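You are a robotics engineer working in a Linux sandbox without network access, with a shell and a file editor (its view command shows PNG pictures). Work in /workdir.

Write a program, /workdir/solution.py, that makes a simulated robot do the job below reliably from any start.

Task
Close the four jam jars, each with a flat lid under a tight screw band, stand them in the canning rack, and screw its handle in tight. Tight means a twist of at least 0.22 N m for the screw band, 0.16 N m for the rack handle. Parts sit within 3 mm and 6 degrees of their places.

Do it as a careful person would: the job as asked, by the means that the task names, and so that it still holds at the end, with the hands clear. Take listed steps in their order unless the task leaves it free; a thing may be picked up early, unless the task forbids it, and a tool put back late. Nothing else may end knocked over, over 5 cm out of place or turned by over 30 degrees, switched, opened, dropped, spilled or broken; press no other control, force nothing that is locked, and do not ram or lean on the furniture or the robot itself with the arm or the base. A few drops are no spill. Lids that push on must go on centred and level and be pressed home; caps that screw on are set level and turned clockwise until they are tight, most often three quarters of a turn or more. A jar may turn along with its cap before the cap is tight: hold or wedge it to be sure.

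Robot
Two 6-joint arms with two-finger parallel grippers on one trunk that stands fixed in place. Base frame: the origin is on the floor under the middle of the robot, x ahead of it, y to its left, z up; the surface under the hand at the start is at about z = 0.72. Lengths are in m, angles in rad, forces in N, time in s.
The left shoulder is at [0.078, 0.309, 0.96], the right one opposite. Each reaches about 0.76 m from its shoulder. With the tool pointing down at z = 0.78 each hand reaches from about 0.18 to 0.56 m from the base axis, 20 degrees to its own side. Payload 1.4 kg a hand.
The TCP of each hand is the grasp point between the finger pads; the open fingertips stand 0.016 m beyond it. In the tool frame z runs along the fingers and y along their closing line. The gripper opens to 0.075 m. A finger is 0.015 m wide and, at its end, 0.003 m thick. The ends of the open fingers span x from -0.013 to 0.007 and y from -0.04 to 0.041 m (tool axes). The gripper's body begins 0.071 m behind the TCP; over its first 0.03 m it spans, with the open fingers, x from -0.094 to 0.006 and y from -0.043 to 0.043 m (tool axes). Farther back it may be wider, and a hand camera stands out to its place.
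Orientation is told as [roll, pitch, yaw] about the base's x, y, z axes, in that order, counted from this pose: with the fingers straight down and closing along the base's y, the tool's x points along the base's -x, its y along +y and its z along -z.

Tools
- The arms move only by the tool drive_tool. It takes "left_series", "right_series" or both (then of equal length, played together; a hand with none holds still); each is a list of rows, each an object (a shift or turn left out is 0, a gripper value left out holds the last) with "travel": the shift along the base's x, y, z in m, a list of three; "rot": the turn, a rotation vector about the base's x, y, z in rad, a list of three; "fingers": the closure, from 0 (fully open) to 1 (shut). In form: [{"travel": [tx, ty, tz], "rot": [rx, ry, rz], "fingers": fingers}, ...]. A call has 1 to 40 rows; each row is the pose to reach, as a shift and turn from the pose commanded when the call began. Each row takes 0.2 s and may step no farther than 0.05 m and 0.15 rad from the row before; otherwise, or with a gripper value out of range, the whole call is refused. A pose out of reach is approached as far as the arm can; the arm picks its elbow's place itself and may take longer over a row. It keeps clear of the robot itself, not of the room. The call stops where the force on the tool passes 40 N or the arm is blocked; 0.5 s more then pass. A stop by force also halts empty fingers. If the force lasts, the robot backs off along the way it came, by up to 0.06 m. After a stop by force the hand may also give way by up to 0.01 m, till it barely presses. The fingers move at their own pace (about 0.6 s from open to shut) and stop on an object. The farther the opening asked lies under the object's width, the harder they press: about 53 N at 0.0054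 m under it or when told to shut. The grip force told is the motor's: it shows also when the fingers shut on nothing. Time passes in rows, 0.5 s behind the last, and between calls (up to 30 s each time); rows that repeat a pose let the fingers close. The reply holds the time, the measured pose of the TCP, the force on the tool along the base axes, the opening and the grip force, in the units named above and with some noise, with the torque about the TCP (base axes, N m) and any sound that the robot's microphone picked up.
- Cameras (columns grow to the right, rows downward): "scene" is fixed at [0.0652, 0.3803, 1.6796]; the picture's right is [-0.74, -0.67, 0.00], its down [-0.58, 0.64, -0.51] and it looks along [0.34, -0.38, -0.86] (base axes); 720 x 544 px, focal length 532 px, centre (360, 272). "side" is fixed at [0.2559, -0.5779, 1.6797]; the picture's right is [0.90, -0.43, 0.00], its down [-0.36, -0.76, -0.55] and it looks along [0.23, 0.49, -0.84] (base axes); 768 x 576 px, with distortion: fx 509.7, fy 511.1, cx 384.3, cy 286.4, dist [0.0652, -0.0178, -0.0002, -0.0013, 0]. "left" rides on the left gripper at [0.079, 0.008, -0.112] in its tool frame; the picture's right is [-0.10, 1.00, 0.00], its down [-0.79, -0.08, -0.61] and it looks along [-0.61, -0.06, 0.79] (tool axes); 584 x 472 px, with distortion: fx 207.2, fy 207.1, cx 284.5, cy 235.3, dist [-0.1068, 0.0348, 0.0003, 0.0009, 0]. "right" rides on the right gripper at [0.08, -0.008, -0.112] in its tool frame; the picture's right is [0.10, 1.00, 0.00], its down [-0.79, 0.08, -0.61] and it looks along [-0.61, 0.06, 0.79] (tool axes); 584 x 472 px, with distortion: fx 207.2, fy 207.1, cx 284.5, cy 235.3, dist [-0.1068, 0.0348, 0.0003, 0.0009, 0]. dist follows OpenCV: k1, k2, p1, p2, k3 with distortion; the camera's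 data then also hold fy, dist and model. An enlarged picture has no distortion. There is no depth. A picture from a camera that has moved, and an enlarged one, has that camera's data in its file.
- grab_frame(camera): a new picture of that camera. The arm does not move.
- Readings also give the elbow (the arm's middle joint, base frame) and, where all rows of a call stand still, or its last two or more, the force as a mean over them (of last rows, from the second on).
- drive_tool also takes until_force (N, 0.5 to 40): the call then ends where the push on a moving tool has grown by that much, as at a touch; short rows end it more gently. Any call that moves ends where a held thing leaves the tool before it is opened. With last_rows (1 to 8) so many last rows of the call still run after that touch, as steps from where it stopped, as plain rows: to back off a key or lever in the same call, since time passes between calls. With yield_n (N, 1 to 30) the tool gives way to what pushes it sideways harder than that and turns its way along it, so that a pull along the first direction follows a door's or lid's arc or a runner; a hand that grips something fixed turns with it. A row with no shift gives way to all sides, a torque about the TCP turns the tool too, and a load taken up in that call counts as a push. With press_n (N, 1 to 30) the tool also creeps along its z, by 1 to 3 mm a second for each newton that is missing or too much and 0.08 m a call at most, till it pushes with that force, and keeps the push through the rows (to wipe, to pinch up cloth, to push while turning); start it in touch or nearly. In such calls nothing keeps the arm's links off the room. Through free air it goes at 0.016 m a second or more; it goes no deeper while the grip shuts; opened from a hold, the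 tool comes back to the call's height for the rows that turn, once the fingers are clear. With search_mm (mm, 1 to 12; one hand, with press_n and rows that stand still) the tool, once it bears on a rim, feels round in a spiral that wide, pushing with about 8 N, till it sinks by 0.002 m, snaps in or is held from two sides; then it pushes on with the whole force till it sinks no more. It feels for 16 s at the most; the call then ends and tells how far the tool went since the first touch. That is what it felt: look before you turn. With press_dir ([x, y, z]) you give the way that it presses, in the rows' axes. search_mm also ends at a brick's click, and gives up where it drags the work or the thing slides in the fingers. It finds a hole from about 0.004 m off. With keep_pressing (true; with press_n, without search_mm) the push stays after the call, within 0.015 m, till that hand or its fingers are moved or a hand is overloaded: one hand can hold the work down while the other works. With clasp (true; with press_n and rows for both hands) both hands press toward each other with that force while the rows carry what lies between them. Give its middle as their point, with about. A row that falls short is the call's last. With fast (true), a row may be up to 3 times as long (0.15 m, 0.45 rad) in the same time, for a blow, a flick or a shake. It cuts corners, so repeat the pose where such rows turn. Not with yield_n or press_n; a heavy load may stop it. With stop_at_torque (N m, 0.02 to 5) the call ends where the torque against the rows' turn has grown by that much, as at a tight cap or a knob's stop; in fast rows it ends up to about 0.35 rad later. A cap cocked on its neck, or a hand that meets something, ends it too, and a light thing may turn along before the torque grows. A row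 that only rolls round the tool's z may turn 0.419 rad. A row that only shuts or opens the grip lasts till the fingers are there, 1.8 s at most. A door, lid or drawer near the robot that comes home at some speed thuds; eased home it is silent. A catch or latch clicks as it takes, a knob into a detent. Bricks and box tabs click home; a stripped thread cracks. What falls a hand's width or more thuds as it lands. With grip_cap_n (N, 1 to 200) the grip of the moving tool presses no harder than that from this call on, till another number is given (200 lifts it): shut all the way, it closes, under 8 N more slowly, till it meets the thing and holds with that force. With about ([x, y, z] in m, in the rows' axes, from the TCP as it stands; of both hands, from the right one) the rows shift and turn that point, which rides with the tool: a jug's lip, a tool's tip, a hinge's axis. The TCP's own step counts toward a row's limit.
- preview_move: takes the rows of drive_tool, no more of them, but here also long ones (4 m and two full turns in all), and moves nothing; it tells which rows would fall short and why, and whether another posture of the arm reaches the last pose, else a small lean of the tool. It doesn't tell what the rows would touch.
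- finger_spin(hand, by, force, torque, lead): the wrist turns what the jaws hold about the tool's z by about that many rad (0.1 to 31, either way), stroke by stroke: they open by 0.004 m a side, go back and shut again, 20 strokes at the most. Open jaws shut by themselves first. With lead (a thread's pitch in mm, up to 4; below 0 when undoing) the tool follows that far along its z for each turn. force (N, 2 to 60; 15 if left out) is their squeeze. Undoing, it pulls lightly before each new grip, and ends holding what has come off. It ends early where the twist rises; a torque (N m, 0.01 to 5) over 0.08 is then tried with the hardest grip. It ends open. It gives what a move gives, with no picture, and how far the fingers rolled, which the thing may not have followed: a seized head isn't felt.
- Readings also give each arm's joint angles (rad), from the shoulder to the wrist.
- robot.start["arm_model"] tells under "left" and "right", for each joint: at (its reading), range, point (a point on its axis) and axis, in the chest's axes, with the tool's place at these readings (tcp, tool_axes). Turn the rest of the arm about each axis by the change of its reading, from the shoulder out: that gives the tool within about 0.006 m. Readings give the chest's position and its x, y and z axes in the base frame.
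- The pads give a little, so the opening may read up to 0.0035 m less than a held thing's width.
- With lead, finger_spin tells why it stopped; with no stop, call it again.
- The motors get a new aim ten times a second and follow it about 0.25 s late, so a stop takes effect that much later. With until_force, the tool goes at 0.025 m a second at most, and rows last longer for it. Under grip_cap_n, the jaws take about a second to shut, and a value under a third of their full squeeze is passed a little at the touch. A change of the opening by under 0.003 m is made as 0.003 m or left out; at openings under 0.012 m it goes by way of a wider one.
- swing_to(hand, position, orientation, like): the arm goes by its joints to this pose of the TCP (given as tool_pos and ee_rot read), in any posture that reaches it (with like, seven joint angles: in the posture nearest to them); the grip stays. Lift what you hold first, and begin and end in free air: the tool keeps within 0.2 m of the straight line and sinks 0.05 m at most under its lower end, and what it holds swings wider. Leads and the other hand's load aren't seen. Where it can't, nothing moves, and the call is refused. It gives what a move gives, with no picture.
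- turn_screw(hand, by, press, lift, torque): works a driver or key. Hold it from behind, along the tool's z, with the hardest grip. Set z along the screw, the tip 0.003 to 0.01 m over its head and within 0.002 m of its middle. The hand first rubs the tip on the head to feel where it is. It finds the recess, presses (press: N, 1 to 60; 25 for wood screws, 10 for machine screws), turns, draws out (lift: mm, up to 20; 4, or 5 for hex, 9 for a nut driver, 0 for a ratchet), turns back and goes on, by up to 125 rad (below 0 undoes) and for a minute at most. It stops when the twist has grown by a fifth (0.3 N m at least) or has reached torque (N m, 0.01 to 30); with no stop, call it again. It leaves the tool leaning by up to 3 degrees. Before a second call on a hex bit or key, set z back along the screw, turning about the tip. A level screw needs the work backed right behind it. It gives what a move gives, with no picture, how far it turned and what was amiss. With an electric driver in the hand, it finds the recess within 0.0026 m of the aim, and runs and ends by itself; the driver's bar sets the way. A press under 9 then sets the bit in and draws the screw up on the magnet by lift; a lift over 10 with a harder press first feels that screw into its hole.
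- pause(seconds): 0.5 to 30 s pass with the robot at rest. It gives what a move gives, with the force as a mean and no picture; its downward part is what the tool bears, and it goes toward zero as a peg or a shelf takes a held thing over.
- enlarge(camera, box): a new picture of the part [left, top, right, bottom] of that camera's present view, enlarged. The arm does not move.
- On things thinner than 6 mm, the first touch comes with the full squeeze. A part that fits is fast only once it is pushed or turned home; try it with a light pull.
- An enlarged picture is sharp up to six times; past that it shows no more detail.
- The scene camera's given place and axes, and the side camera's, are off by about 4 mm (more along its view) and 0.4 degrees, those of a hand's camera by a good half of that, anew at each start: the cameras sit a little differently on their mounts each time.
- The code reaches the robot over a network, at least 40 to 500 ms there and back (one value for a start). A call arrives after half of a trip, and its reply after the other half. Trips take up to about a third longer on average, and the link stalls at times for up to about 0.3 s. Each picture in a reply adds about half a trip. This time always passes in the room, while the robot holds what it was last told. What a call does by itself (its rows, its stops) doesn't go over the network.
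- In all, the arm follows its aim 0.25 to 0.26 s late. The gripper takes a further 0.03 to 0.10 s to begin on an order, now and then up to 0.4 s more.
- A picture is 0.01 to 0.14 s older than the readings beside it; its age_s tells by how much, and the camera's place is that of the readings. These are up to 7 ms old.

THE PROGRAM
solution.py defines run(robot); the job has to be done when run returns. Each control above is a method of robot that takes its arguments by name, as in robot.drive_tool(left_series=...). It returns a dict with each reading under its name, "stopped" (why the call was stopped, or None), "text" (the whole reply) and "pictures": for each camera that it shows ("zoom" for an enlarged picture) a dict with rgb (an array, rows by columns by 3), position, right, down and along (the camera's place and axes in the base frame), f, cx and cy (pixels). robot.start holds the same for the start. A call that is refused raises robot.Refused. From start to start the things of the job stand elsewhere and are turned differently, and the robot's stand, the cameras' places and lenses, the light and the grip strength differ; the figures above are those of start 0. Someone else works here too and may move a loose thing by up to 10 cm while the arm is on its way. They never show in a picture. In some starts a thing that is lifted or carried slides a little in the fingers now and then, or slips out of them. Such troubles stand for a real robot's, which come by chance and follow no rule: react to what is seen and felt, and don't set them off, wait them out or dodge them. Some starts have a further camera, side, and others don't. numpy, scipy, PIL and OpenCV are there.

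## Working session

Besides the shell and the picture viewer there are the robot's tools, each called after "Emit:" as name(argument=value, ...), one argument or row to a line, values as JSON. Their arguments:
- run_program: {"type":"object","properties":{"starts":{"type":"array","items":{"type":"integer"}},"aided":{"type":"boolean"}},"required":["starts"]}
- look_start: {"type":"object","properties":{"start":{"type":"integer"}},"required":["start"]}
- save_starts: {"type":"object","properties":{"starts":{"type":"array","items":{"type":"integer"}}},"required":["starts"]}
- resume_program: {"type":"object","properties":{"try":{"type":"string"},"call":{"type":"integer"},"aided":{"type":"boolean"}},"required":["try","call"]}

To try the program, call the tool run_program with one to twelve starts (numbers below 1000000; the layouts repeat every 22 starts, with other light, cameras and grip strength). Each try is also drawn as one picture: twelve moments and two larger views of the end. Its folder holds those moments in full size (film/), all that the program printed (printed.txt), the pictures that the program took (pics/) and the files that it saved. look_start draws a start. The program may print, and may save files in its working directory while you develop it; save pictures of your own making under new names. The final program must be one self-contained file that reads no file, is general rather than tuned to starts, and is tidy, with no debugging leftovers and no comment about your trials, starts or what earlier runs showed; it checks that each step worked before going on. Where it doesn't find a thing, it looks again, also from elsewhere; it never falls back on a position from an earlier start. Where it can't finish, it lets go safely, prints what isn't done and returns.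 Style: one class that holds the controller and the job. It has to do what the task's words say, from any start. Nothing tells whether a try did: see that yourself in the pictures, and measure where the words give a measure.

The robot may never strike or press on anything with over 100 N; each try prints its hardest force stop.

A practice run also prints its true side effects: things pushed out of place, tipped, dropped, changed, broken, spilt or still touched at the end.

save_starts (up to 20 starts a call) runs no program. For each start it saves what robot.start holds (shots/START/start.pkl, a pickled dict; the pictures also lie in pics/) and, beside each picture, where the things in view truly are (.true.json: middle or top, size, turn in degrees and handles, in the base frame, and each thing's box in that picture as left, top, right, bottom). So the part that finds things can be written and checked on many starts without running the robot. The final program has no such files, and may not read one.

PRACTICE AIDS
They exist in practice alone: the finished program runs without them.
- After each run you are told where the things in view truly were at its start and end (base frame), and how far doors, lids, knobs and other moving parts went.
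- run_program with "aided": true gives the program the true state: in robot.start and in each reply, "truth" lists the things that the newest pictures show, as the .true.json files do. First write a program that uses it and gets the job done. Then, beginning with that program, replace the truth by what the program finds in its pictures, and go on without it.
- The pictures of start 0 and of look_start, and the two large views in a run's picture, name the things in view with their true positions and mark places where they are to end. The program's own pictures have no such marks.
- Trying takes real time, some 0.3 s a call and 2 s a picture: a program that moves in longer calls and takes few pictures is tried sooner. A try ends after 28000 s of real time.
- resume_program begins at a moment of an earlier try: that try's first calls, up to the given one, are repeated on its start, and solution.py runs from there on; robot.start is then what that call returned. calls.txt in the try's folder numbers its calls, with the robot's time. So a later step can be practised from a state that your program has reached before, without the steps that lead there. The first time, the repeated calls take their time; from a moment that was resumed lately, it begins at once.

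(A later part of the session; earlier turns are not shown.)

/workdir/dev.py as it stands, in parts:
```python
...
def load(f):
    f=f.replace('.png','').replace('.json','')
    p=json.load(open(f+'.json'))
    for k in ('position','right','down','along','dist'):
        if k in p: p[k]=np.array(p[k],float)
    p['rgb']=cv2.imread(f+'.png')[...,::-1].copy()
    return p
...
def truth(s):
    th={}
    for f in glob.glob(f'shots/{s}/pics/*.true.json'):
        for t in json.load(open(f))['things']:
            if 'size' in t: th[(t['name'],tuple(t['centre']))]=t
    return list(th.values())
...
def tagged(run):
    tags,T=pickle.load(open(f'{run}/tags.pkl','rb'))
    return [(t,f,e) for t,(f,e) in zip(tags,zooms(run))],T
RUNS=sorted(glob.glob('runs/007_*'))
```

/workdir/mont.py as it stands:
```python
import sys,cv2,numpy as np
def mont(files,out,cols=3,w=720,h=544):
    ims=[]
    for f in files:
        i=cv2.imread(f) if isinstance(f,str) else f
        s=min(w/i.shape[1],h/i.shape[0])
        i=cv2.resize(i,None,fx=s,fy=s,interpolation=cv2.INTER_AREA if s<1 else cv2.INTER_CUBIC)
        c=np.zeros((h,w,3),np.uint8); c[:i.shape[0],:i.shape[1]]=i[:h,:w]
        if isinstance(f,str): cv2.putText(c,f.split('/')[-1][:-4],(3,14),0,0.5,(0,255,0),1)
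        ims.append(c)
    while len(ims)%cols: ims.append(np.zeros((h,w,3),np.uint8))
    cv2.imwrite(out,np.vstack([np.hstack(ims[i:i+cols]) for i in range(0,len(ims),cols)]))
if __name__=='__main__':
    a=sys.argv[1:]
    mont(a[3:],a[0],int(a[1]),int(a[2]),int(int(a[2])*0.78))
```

View /workdir/v/m.png

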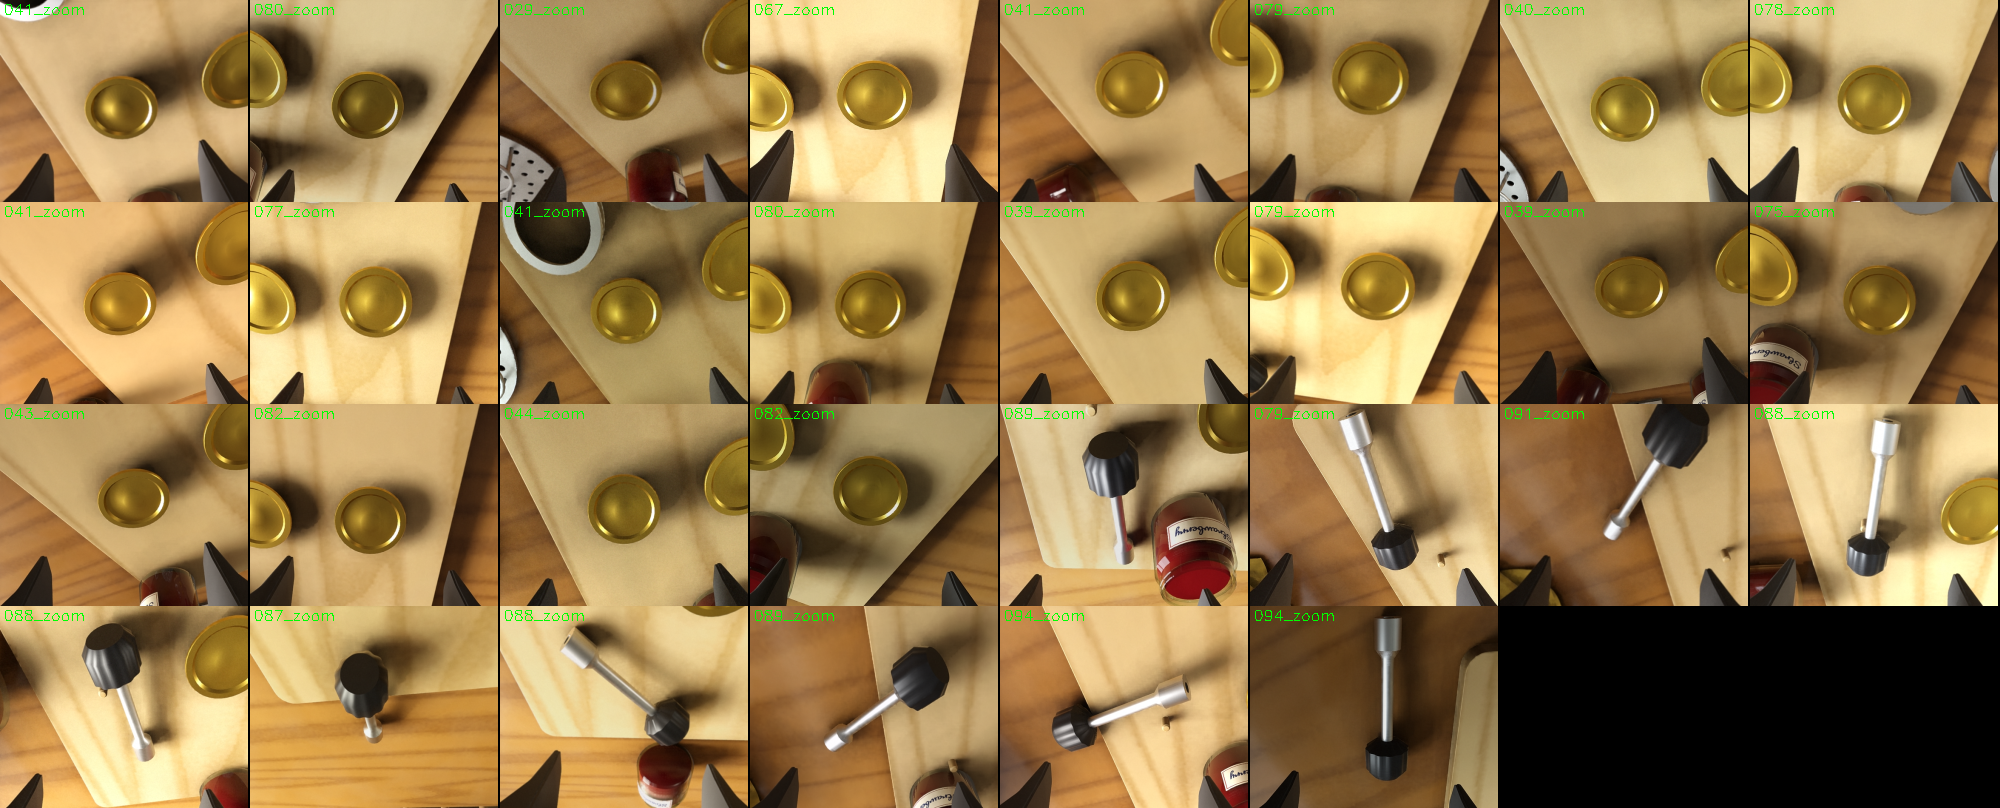

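View /workdir/v/m2.png

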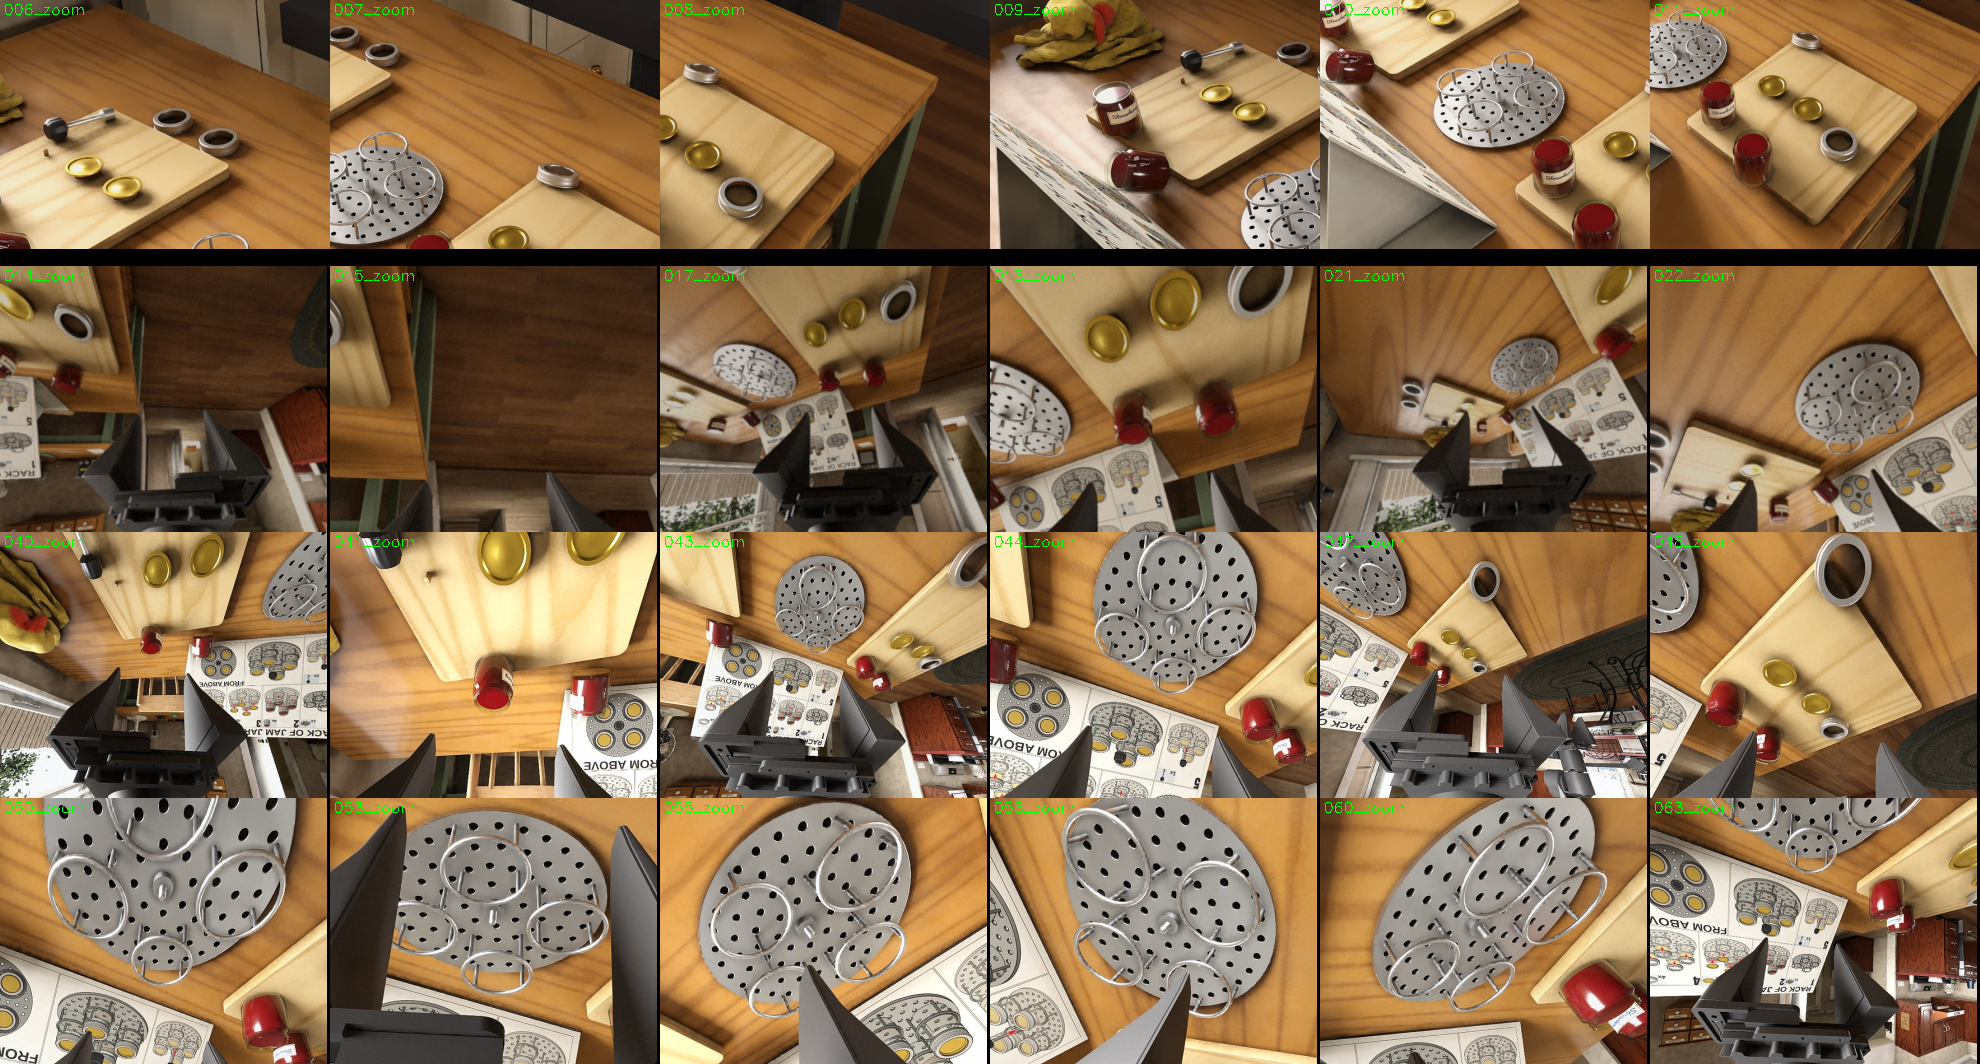

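```bash
cd /workdir && python3 -c "
from dev import *; from mont import mont
def feats(p):
    I=np.log(p['rgb'].astype(np.float32)+10); lr=I[...,0]-I[...,1]; lb=I[...,1]-I[...,2]
    return lr-0.5*lb, lb-1.5*lr, -(lr+lb), I.mean(2)
ims=[]
for f in ['007_start17/pics/090','007_start21/pics/091','007_start0/pics/084','007_start12/pics/079']:
    p=load('runs/'+f+'_zoom'); F=feats(p)
    g=lambda a,lo,hi: cv2.cvtColor(np.clip((a-lo)/(hi-lo)*255,0,255).astype(np.uint8),cv2.COLOR_GRAY2BGR)
    ims+=[p['rgb'][...,::-1],g(F[0],-.3,1.7),g(F[2],-1.6,.2)]
mont(ims,'v/m.png',3,584,472)
"
```

```text
(no output)
```

View /workdir/v/m.png

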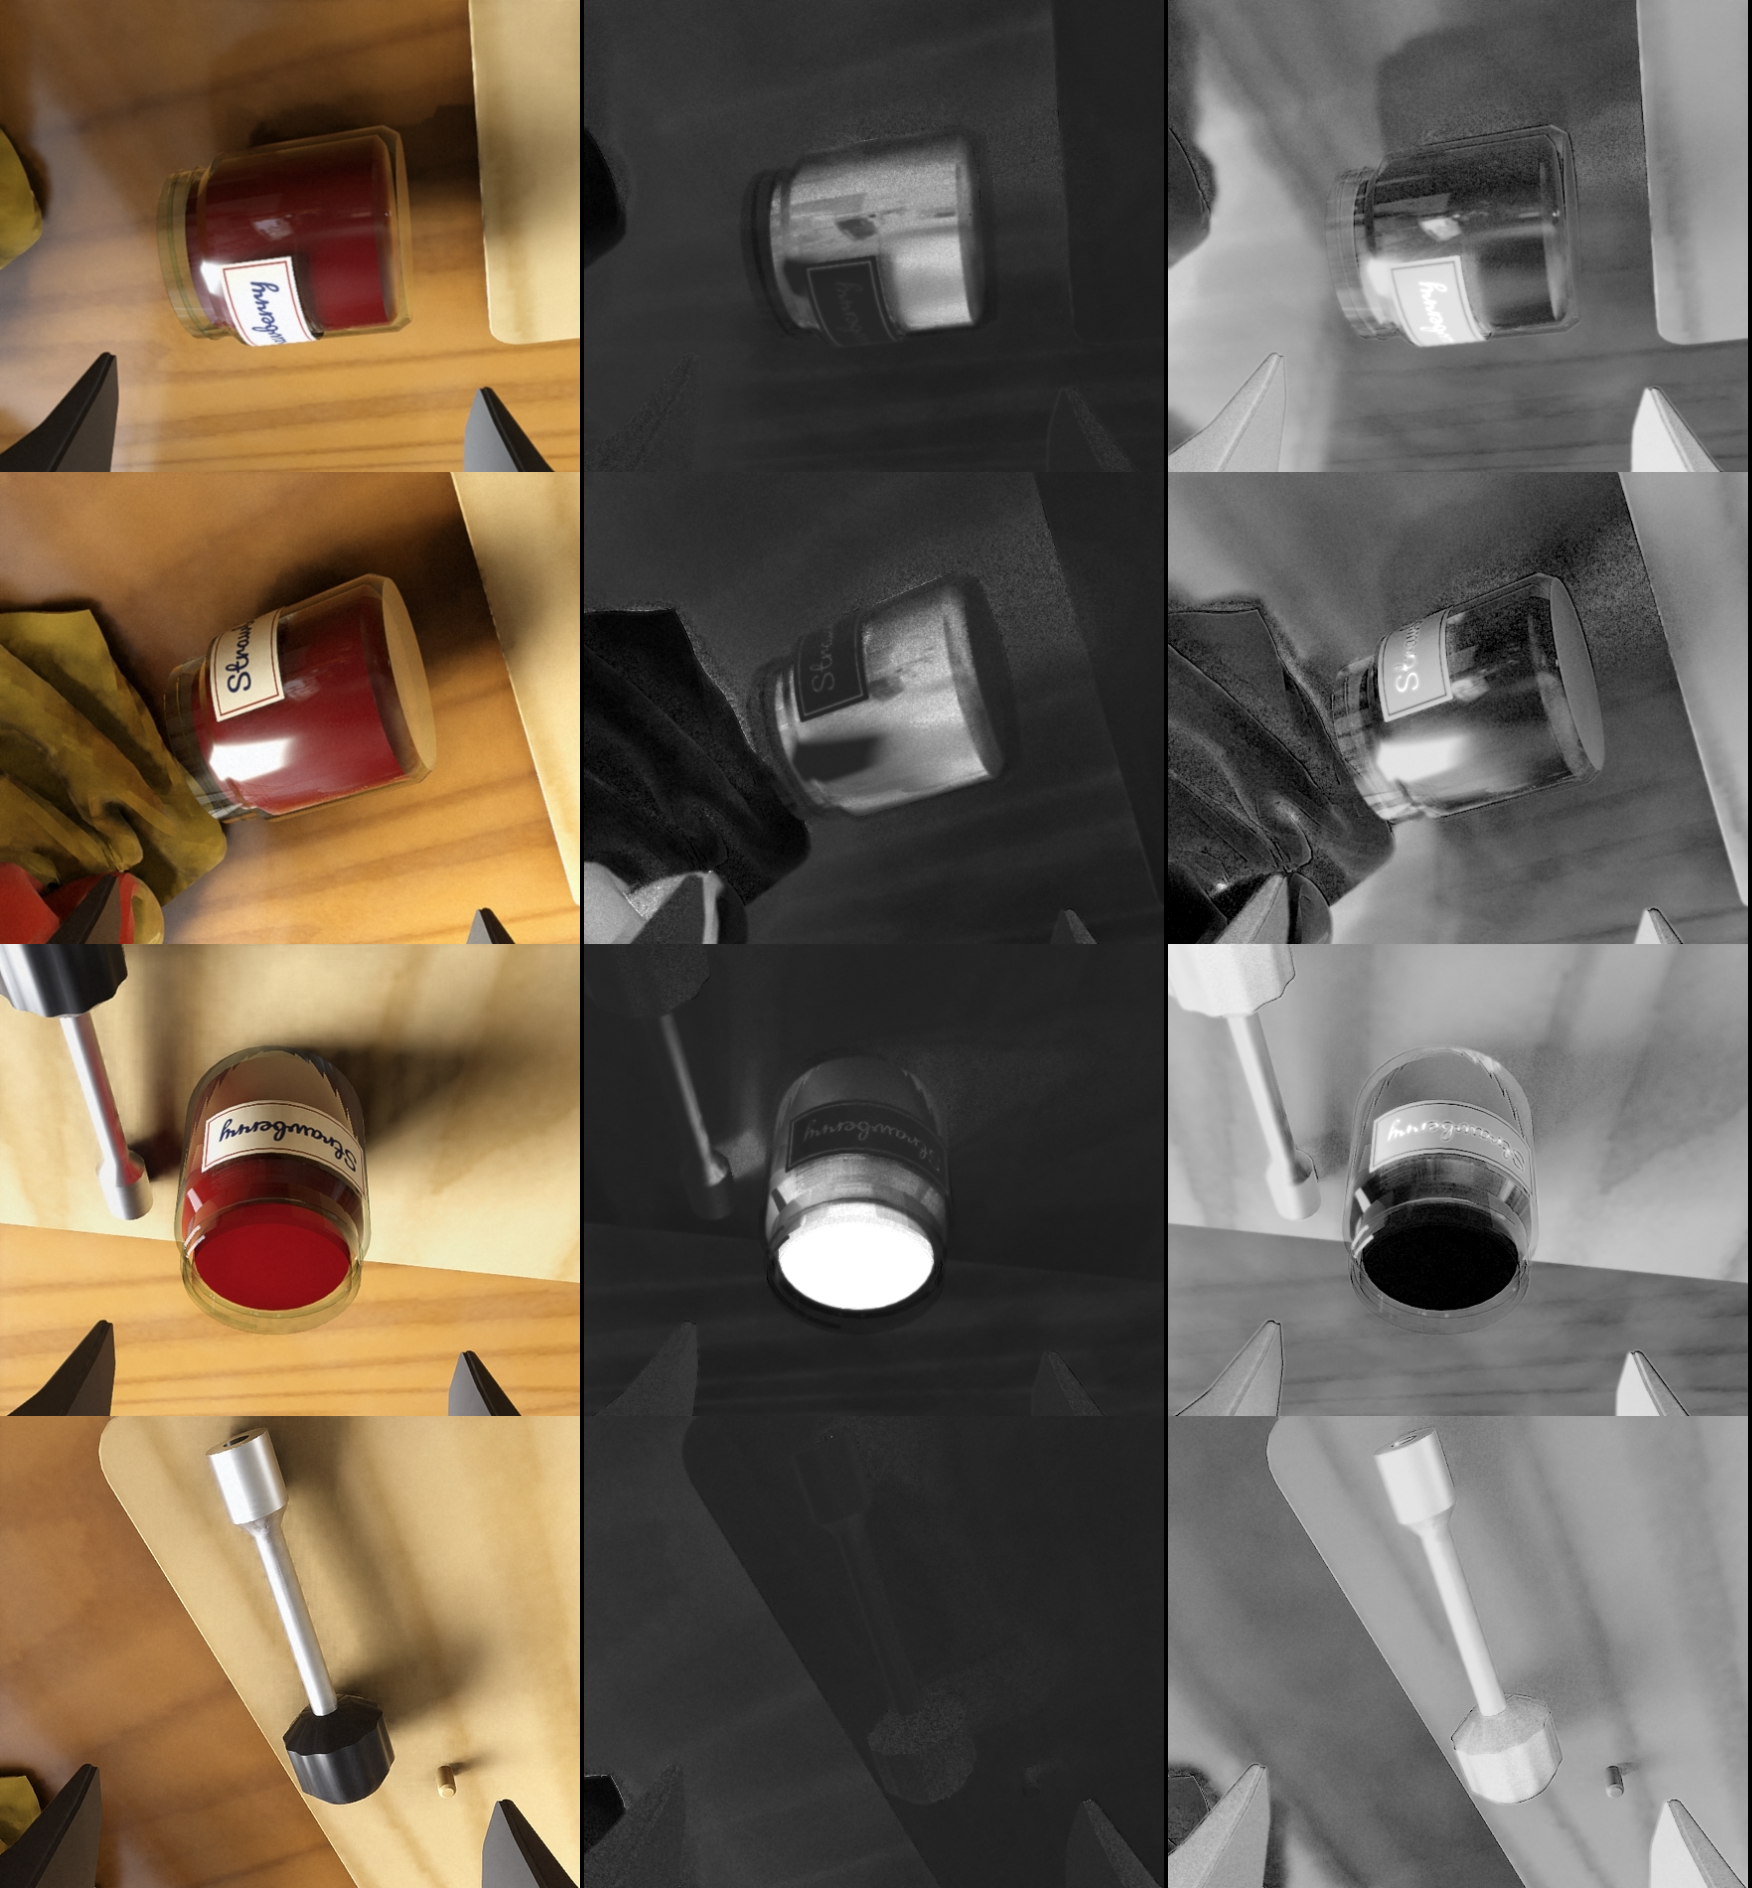

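```bash
cd /workdir && mkdir -p src
cat > src/a_geom.py <<'E'
"""Closes four jam jars, stands them in the canning rack and screws in the rack's handle."""
import cv2
import numpy as np
from scipy.spatial.transform import Rotation

UP = np.array([0.0, 0.0, 1.0])
TABLE_Z, BOARD_Z = 0.72, 0.736


# ---------------------------------------------------------------- geometry

def unit(v):
    v = np.asarray(v, float)
    return v / np.maximum(np.linalg.norm(v, axis=-1, keepdims=True), 1e-12)


def dist(a, b=0.0):
    return float(np.linalg.norm(np.subtract(a, b)))


def rot(v):
    return Rotation.from_rotvec(v).as_matrix()


def rotvec(R):
    return Rotation.from_matrix(R).as_rotvec()


def heading(angle):
    return np.stack([np.cos(angle), np.sin(angle), np.zeros_like(angle)], -1)


def between(a, b):
    """The angle between two unit vectors."""
    return float(np.arccos(np.clip(np.dot(a, b), -1, 1)))


def align(a, b):
    """The shortest turn that takes unit vector a to unit vector b."""
    return rot(unit(np.cross(a, b) + 1e-9 * np.cross(a, [0.6, 0.8, 0.0])) * between(a, b))


def frame(p, R):
    T = np.eye(4)
    T[:3, :3], T[:3, 3] = R, p
    return T


def inverse(T):
    return frame(-T[:3, 3] @ T[:3, :3], T[:3, :3].T)


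def carry(T, points):
    return np.asarray(points) @ T[:3, :3].T + T[:3, 3]


def shifted(T, shift):
    return frame(T[:3, 3] + shift, T[:3, :3])


def turned(T, turn, about):
    R = rot(turn)
    return frame(about + R @ (T[:3, 3] - about), R @ T[:3, :3])
E
cat > src/b_see.py <<'E'


# ---------------------------------------------------------------- seeing

RED, GOLD, GREY, LIGHT = range(4)


class View:
    """A distortion-free picture, its camera's pose and its colour features."""

    def __init__(self, picture, pose=None):
        self.pose = camera_pose(picture) if pose is None else pose
        self.f, self.middle = picture["f"], np.array([picture["cx"], picture["cy"]])
        self.rgb = cv2.GaussianBlur(picture["rgb"].astype(np.float32), (0, 0), 0.7)
        self.size = np.array(self.rgb.shape[1::-1])
        r, g, b = np.log(np.moveaxis(self.rgb, -1, 0) + 10)
        red, gold = (r - g) - 0.5 * (g - b), (g - b) - 1.5 * (r - g)
        self.features = np.dstack([red, np.maximum(gold, -0.2), b - r, (r + g + b) / 3])

    @property
    def eye(self):
        return self.pose[:3, 3]

    def project(self, points):
        """The pixel places and depths of points."""
        local = (points - self.eye) @ self.pose[:3, :3]
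        depth = np.maximum(local[..., 2], 1e-3)
        return self.middle + self.f * local[..., :2] / depth[..., None], depth

    def rays(self, pixels):
        flat = (np.asarray(pixels, float) - self.middle) / self.f
        return unit(np.concatenate([flat, np.ones_like(flat[..., :1])], -1) @ self.pose[:3, :3].T)

    def shows(self, pixels):
        return np.all((pixels > 2) & (pixels < self.size - 2), -1)

    def read(self, image, pixels):
        grid = (pixels - 0.5).astype(np.float32).reshape(-1, pixels.shape[-2], 2)
        values = cv2.remap(image, grid, None, cv2.INTER_LINEAR, borderMode=cv2.BORDER_REPLICATE)
        return values.reshape(pixels.shape[:-1] + (-1,))


def camera_pose(picture):
    axes = np.column_stack([picture["right"], picture["down"], picture["along"]])
    return frame(picture["position"], Rotation.from_matrix(axes).as_matrix())


def cue(red=0.0, gold=0.0, grey=0.0, light=0.0):
    """Weights that make the step in the features across an edge (inside less outside) about 1."""
    return np.array([red, gold, grey, light])


class Shape:
    """A round part: the outline of a stack of cylinders and the circles on their faces.

    cylinders: (radius, bottom, top, cue); circles: (radius, height, cue, weight).
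    """

    def __init__(self, cylinders, circles=(), pitch=0.004):
        self.solids = np.array([c[:3] for c in cylinders])
        rows = []
        for r, low, high, colour in cylinders:
            if colour is None:
                continue
            rows += [(r, h, a, 0, 1, (low + high) / 2, 1.0, *colour)
                     for h in (low, high) for a in self.spread(r, pitch)]
            count = int((high - low) / pitch)
            rows += [(r, h, 0, side, 1, h, 1.0, *colour) for side in (-1, 1)
                     for h in low + (np.arange(count) + 0.5) * (high - low) / max(count, 1)]
        for r, h, colour, weight in circles:
            rows += [(r, h, a, 0, 0, h, weight, *colour) for a in self.spread(r, pitch)]
        rows = np.array(rows)
        self.r, self.h, self.angle, self.side, self.outline, self.core, self.weight = rows.T[:7]
        self.cues = rows[:, 7:]

    @staticmethod
    def spread(radius, pitch):
        count = max(8, int(2 * np.pi * radius / pitch))
        return (np.arange(count) + 0.5) * 2 * np.pi / count

    def edges(self, places, turns, eye):
        """For each pose: edge points, their outward directions across the line of sight, weights."""
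        axis = turns[:, :, 2]
        height = np.sum((eye - places) * axis, -1, keepdims=True)
        radial = eye - places - height * axis
        reach = np.linalg.norm(radial, axis=-1, keepdims=True) + 1e-9
        first = unit(radial + 1e-9 * turns[:, :, 0])
        angle = self.angle + self.side * np.arccos(np.minimum(self.r / reach, 1))
        cos, sin = np.cos(angle), np.sin(angle)
        local = np.stack([self.r * cos, self.r * sin, self.h + 0 * cos], -1)
        sight = np.stack([reach, 0 * reach, height], -1) - local
        along = np.where(self.side[:, None] == 0, np.stack([-sin, cos, 0 * cos], -1), UP)
        out = unit(np.cross(sight, along))
        out *= np.sign(np.sum(out * (local - self.core[:, None] * UP), -1, keepdims=True))
        weight = self.weight * ((self.side == 0) | (reach > self.r)) * ~self.hidden(local, sight)
        weight = weight * np.linalg.norm(np.cross(unit(sight), along), axis=-1)
        axes = np.stack([first, np.cross(axis, first), axis], 1)
        return places[:, None] + local @ axes, out @ axes, weight

    def hidden(self, local, sight):
        hidden = np.zeros(local.shape[:-1], bool)
        rise = np.where(np.abs(sight[..., 2]) < 1e-9, 1e-9, sight[..., 2])
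        flat, run = local[..., :2], sight[..., :2]
        nearest = -np.sum(flat * run, -1) / (np.sum(run * run, -1) + 1e-12)
        for r, low, high in self.solids:
            a, b = (low + 1e-4 - local[..., 2]) / rise, (high - 1e-4 - local[..., 2]) / rise
            start, end = np.minimum(a, b), np.maximum(a, b)
            start = np.where(self.outline > 0, start, np.maximum(start, 0))
            gap = np.linalg.norm(flat + run * np.clip(nearest, start, end)[..., None], axis=-1)
            hidden |= (start < end) & (gap < r - 5e-5)
        return hidden


class Pattern:
    """Edges that are fixed on a flat thing: points, outward directions and cues."""

    def __init__(self, points, outs, cues):
        self.points, self.outs, self.cues = np.array(points), np.array(outs), np.array(cues)

    def edges(self, places, turns, eye):
        axes = turns.transpose(0, 2, 1)
        points, outs = places[:, None] + self.points @ axes, self.outs @ axes
        out = unit(np.cross(eye - points, np.cross(UP, self.outs) @ axes))
        return points, out * np.sign(np.sum(out * outs, -1, keepdims=True)), np.ones(points.shape[:2])


def contrast(shape, places, turns, view, width):
    """How plainly the edges of each pose show (up to 1), and which share of them is in view."""
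    points, out, weight = shape.edges(places, turns, view.eye)
    inner, outer = view.project(points - width * out)[0], view.project(points + width * out)[0]
    step = np.sum((view.read(view.features, inner) - view.read(view.features, outer)) * shape.cues, -1)
    seen = weight * view.shows(inner) * view.shows(outer)
    total = seen.sum(-1) + 1e-9
    return np.sum(seen * np.clip(step, -0.5, 1), -1) / total, total / (weight.sum(-1) + 1e-9)


def edge_equations(shape, pose, view, width):
    """Normal equations for the shift and turn that bring the shape's edges onto those seen."""
    points, out, weight = (a[0] for a in shape.edges(pose[None, :3, 3], pose[None, :3, :3], view.eye))
    keep = weight > 0
    points, out, weight, cues = points[keep], out[keep], weight[keep], shape.cues[keep]
    width = max(width, 2.5 * dist(pose[:3, 3], view.eye) / view.f)
    offsets = np.linspace(-1.6, 1.6, 17) * width
    pixels = view.project(points[:, None] + offsets[:, None] * out[:, None])[0]
    level = np.sum(view.read(view.features, pixels) * cues[:, None], -1)
    colours = view.read(view.rgb, pixels)
    drop = np.maximum(level[:, :-2] - level[:, 2:], 0) * np.exp(-0.5 * (offsets[1:-1] / width) ** 2)
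    mass = drop * np.linalg.norm(colours[:, :-2] - colours[:, 2:], axis=-1) + 1e-9
    mass /= mass.sum(1, keepdims=True)
    miss = mass @ offsets[1:-1]
    spread = mass @ offsets[1:-1] ** 2 - miss ** 2
    weight = weight * view.shows(pixels).all(1) * np.clip(2.5 * drop.max(1), 0, 1) ** 2
    weight = weight / (1 + (miss / (0.5 * width)) ** 2) / (spread + (0.3 * width) ** 2)
    rows = np.hstack([out, np.cross(points - pose[:3, 3], out)])
    return rows.T @ (weight[:, None] * rows), rows.T @ (weight * miss)


def fit(shape, pose, views, prior, slack, widths=(0.003, 0.002, 0.001, 0.0005)):
    """Draws a pose onto the edges in the views; slack is how far it may stray from the prior."""
    stiffness = np.diag(1 / np.square(slack))
    for width in np.repeat(widths, 4):
        normal = stiffness.copy()
        pull = stiffness @ np.r_[prior[:3, 3] - pose[:3, 3], rotvec(prior[:3, :3] @ pose[:3, :3].T)]
        for view in views:
            A, b = edge_equations(shape, pose, view, width)
            normal, pull = normal + A, pull + b
        step = np.linalg.solve(normal, pull)
        pose = frame(pose[:3, 3] + step[:3], rot(step[3:]) @ pose[:3, :3])
    return pose
E
cat > vis.py <<'E'
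from dev import *
import os
from mont import mont
np.set_printoptions(precision=4,suppress=True,linewidth=170)
for f in sorted(glob.glob('/workdir/src/*.py')): exec(compile(open(f).read(),f,'exec'),globals())
def draw(view,items,rgb=None,scale=1):
    im=np.ascontiguousarray(np.clip(view.rgb if rgb is None else rgb,0,255).astype(np.uint8)[...,::-1])
    if scale!=1: im=cv2.resize(im,None,fx=scale,fy=scale,interpolation=cv2.INTER_CUBIC)
    for it in items:
        sh,T=it[:2]; col=it[2] if len(it)>2 else (0,255,0)
        P,o,w=sh.edges(T[None,:3,3],T[None,:3,:3],view.eye); px=view.project(P[0][w[0]>0])[0]*scale
        for u in px:
            if np.abs(u).max()<1e4: cv2.circle(im,tuple(np.round((u-.5)*8).astype(int)),8,col,-1,cv2.LINE_AA,3)
    return im
def crop(im,view,P,size,scale=1):
    u,d=view.project(np.array(P)); r=int(size/2*view.f/d*scale); u=u*scale
    return cv2.getRectSubPix(im,(2*r,2*r),(float(u[0]),float(u[1])))
E
python3 -c "
from dev import *
Z,T=tagged(RUNS[1])
for t in T: print(t)
"; grep -n "euler\|turn" ex/e3.py | head
```

```text
{'name': 'canning rack', 'centre': [0.595, -0.113, 0.737], 'size': [0.196, 0.196, 0.035], 'yaw': -17.0, 'tilt': 0, 'foot_top_z': [0.72, 0.755]}
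{'name': 'strawberry jam jar', 'centre': [0.659, 0.081, 0.769], 'size': [0.056, 0.056, 0.066], 'yaw': 159.0, 'tilt': 0, 'foot_top_z': [0.736, 0.802]}
{'name': 'flat lid', 'centre': [0.558, 0.105, 0.747], 'size': [0.05, 0.05, 0.004], 'yaw': -90.0, 'tilt': 0, 'foot_top_z': [0.745, 0.749]}
{'name': 'strawberry jam jar', 'centre': [0.699, 0.197, 0.769], 'size': [0.056, 0.056, 0.066], 'yaw': 10.0, 'tilt': 0, 'foot_top_z': [0.736, 0.802]}
{'name': 'flat lid', 'centre': [0.558, 0.185, 0.747], 'size': [0.05, 0.05, 0.004], 'yaw': -90.0, 'tilt': 0, 'foot_top_z': [0.745, 0.749]}
{'name': 'strawberry jam jar', 'centre': [0.72, -0.319, 0.759], 'size': [0.056, 0.056, 0.066], 'yaw': -19.0, 'tilt': 56, 'foot_top_z': [0.713, 0.805]}
{'name': 'flat lid', 'centre': [0.531, -0.346, 0.747], 'size': [0.05, 0.05, 0.004], 'yaw': -87.0, 'tilt': 0, 'foot_top_z': [0.745, 0.749]}
{'name': 'strawberry jam jar', 'centre': [0.67, -0.459, 0.769], 'size': [0.056, 0.056, 0.066], 'yaw': -177.0, 'tilt': 0, 'foot_top_z': [0.736, 0.802]}
{'name': 'flat lid', 'centre': [0.535, -0.426, 0.747], 'size': [0.05, 0.05, 0.004], 'yaw': -87.0, 'tilt': 0, 'foot_top_z': [0.745, 0.749]}
{'name': 'screw band', 'centre': [0.416, 0.065, 0.738], 'size': [0.057, 0.057, 0.014], 'yaw': -110.0, 'tilt': 24, 'foot_top_z': [0.715, 0.76]}
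{'name': 'screw band', 'centre': [0.58, 0.264, 0.743], 'size': [0.057, 0.057, 0.014], 'yaw': 6.0, 'tilt': 0, 'foot_top_z': [0.736, 0.75]}
{'name': 'screw band', 'centre': [0.355, -0.367, 0.727], 'size': [0.057, 0.057, 0.014], 'yaw': -132.0, 'tilt': 0, 'foot_top_z': [0.72, 0.734]}
{'name': 'screw band', 'centre': [0.361, -0.465, 0.727], 'size': [0.057, 0.057, 0.014], 'yaw': -134.0, 'tilt': 0, 'foot_top_z': [0.72, 0.734]}
{'name': 'rack handle', 'centre': [0.472, -0.529, 0.749], 'size': [0.032, 0.032, 0.102], 'yaw': 111.0, 'tilt': 84, 'foot_top_z': [0.725, 0.773]}
{'name': 'jam jar board', 'centre': [0.54, -0.42, 0.733], 'size': [0.27, 0.28, 0.027], 'yaw': -87.0, 'tilt': 0, 'foot_top_z': [0.72, 0.747]}
18:                r=c.goto(h,p,R,fix=0,step=0.045,turn=0.14,hold=1); k+=1; q0=ik(h,*c.pose(h))
```

```bash
cd /workdir && cat > src/c_shapes.py <<'E'


JAM, BRASS, STEEL = cue(red=1.8), cue(gold=1.8), cue(grey=2.5)
HOLE, KNOB = cue(grey=-0.8, light=-0.6), cue(grey=1.4, light=-0.45)
SHAPES = {
    "jar": Shape([(0.0255, -0.029, 0.011, JAM), (0.0215, 0.011, 0.025, JAM)],
                 [(0.0215, 0.025, JAM, 2.0)]),
    "lid": Shape([(0.025, 0.0, 0.002, BRASS)]),
    "band": Shape([(0.0275, -0.007, 0.007, None)],
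                  [(0.0275, 0.007, STEEL, 1.0), (0.021, 0.007, HOLE, 1.0)]),
    "handle": Shape([(0.008, -0.051, -0.035, STEEL), (0.004, -0.035, 0.025, STEEL),
                     (0.0155, 0.028, 0.046, KNOB), (0.011, 0.046, 0.051, KNOB)], pitch=0.003),
}
E
cat > t1.py <<'E'
from vis import *
T=truth(0); ims=[]
def thing(P,name): return min([t for t in T if name in t['name']],key=lambda t:dist(t['centre'],P))
for f,name,P in [(3,'lid',(.555,.155,.747)),(3,'band',(.459,.136,.743)),(4,'jar',(.634,-.426,.769)),(5,'jar',(.576,.321,.769)),(9,'jar',(.634,-.426,.769)),(9,'handle',(.602,-.472,.749))]:
    p=load(f'runs/003_start0/pics/{f:03d}_zoom'); v=View(p); sh=SHAPES[name]; t=thing(P,name if name!='jar' else 'strawberry')
    rng=np.random.default_rng(0); N=3000
    pl=np.array(t['centre'])+rng.normal(0,1,(N,3))*[.01,.01,.001]
    if name=='handle': R=Rotation.from_euler('yz',np.c_[np.full(N,np.radians(t['tilt'])),rng.uniform(0,6.3,N)]).as_matrix()
    else: R=np.tile(np.eye(3),(N,1,1))
    import time; t0=time.time()
    s,sh_=contrast(sh,pl,R,v,0.002); i=s.argmax(); t1=time.time()
    T0=frame(pl[i],R[i]); F=fit(sh,T0,[v],T0,[.02,.02,.003]+[.2 if name=='handle' else .005]*3)
    print(name,s[i],F[:3,3]-t['centre'],contrast(sh,F[None,:3,3],F[None,:3,:3],v,.0007),t1-t0,time.time()-t1,len(sh.r))
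    ims.append(crop(draw(v,[(sh,F)],p['rgb'],3),v,F[:3,3],{'handle':.125,'jar':.1}.get(name,.075),3))
mont(ims,'v/m.png',3,660,660)
E
python3 t1.py
```

```text
lid 0.9900340397558809 [ 0.0061 -0.0033 -0.0075] (array([0.9412]), array([1.])) 0.12737417221069336 0.011865615844726562 78
band 0.9871742533078445 [ 0.0049 -0.0031 -0.0058] (array([0.8807]), array([1.])) 0.0980992317199707 0.011358499526977539 75
jar 0.507723095088455 [ 0.0016  0.0003 -0.0001] (array([0.4175]), array([1.])) 0.37703585624694824 0.013821601867675781 205
jar 0.8119555555556119 [-0.0001 -0.0014  0.0059] (array([0.6759]), array([1.])) 0.28601717948913574 0.012375116348266602 205
jar 0.8609124140097419 [-0.002  -0.0037  0.0005] (array([0.7974]), array([1.])) 0.2677178382873535 0.012852668762207031 205
handle 0.4725039404067616 [-0.0019 -0.0037 -0.0004] (array([0.2564]), array([1.])) 0.354400634765625 0.013092517852783203 220
```

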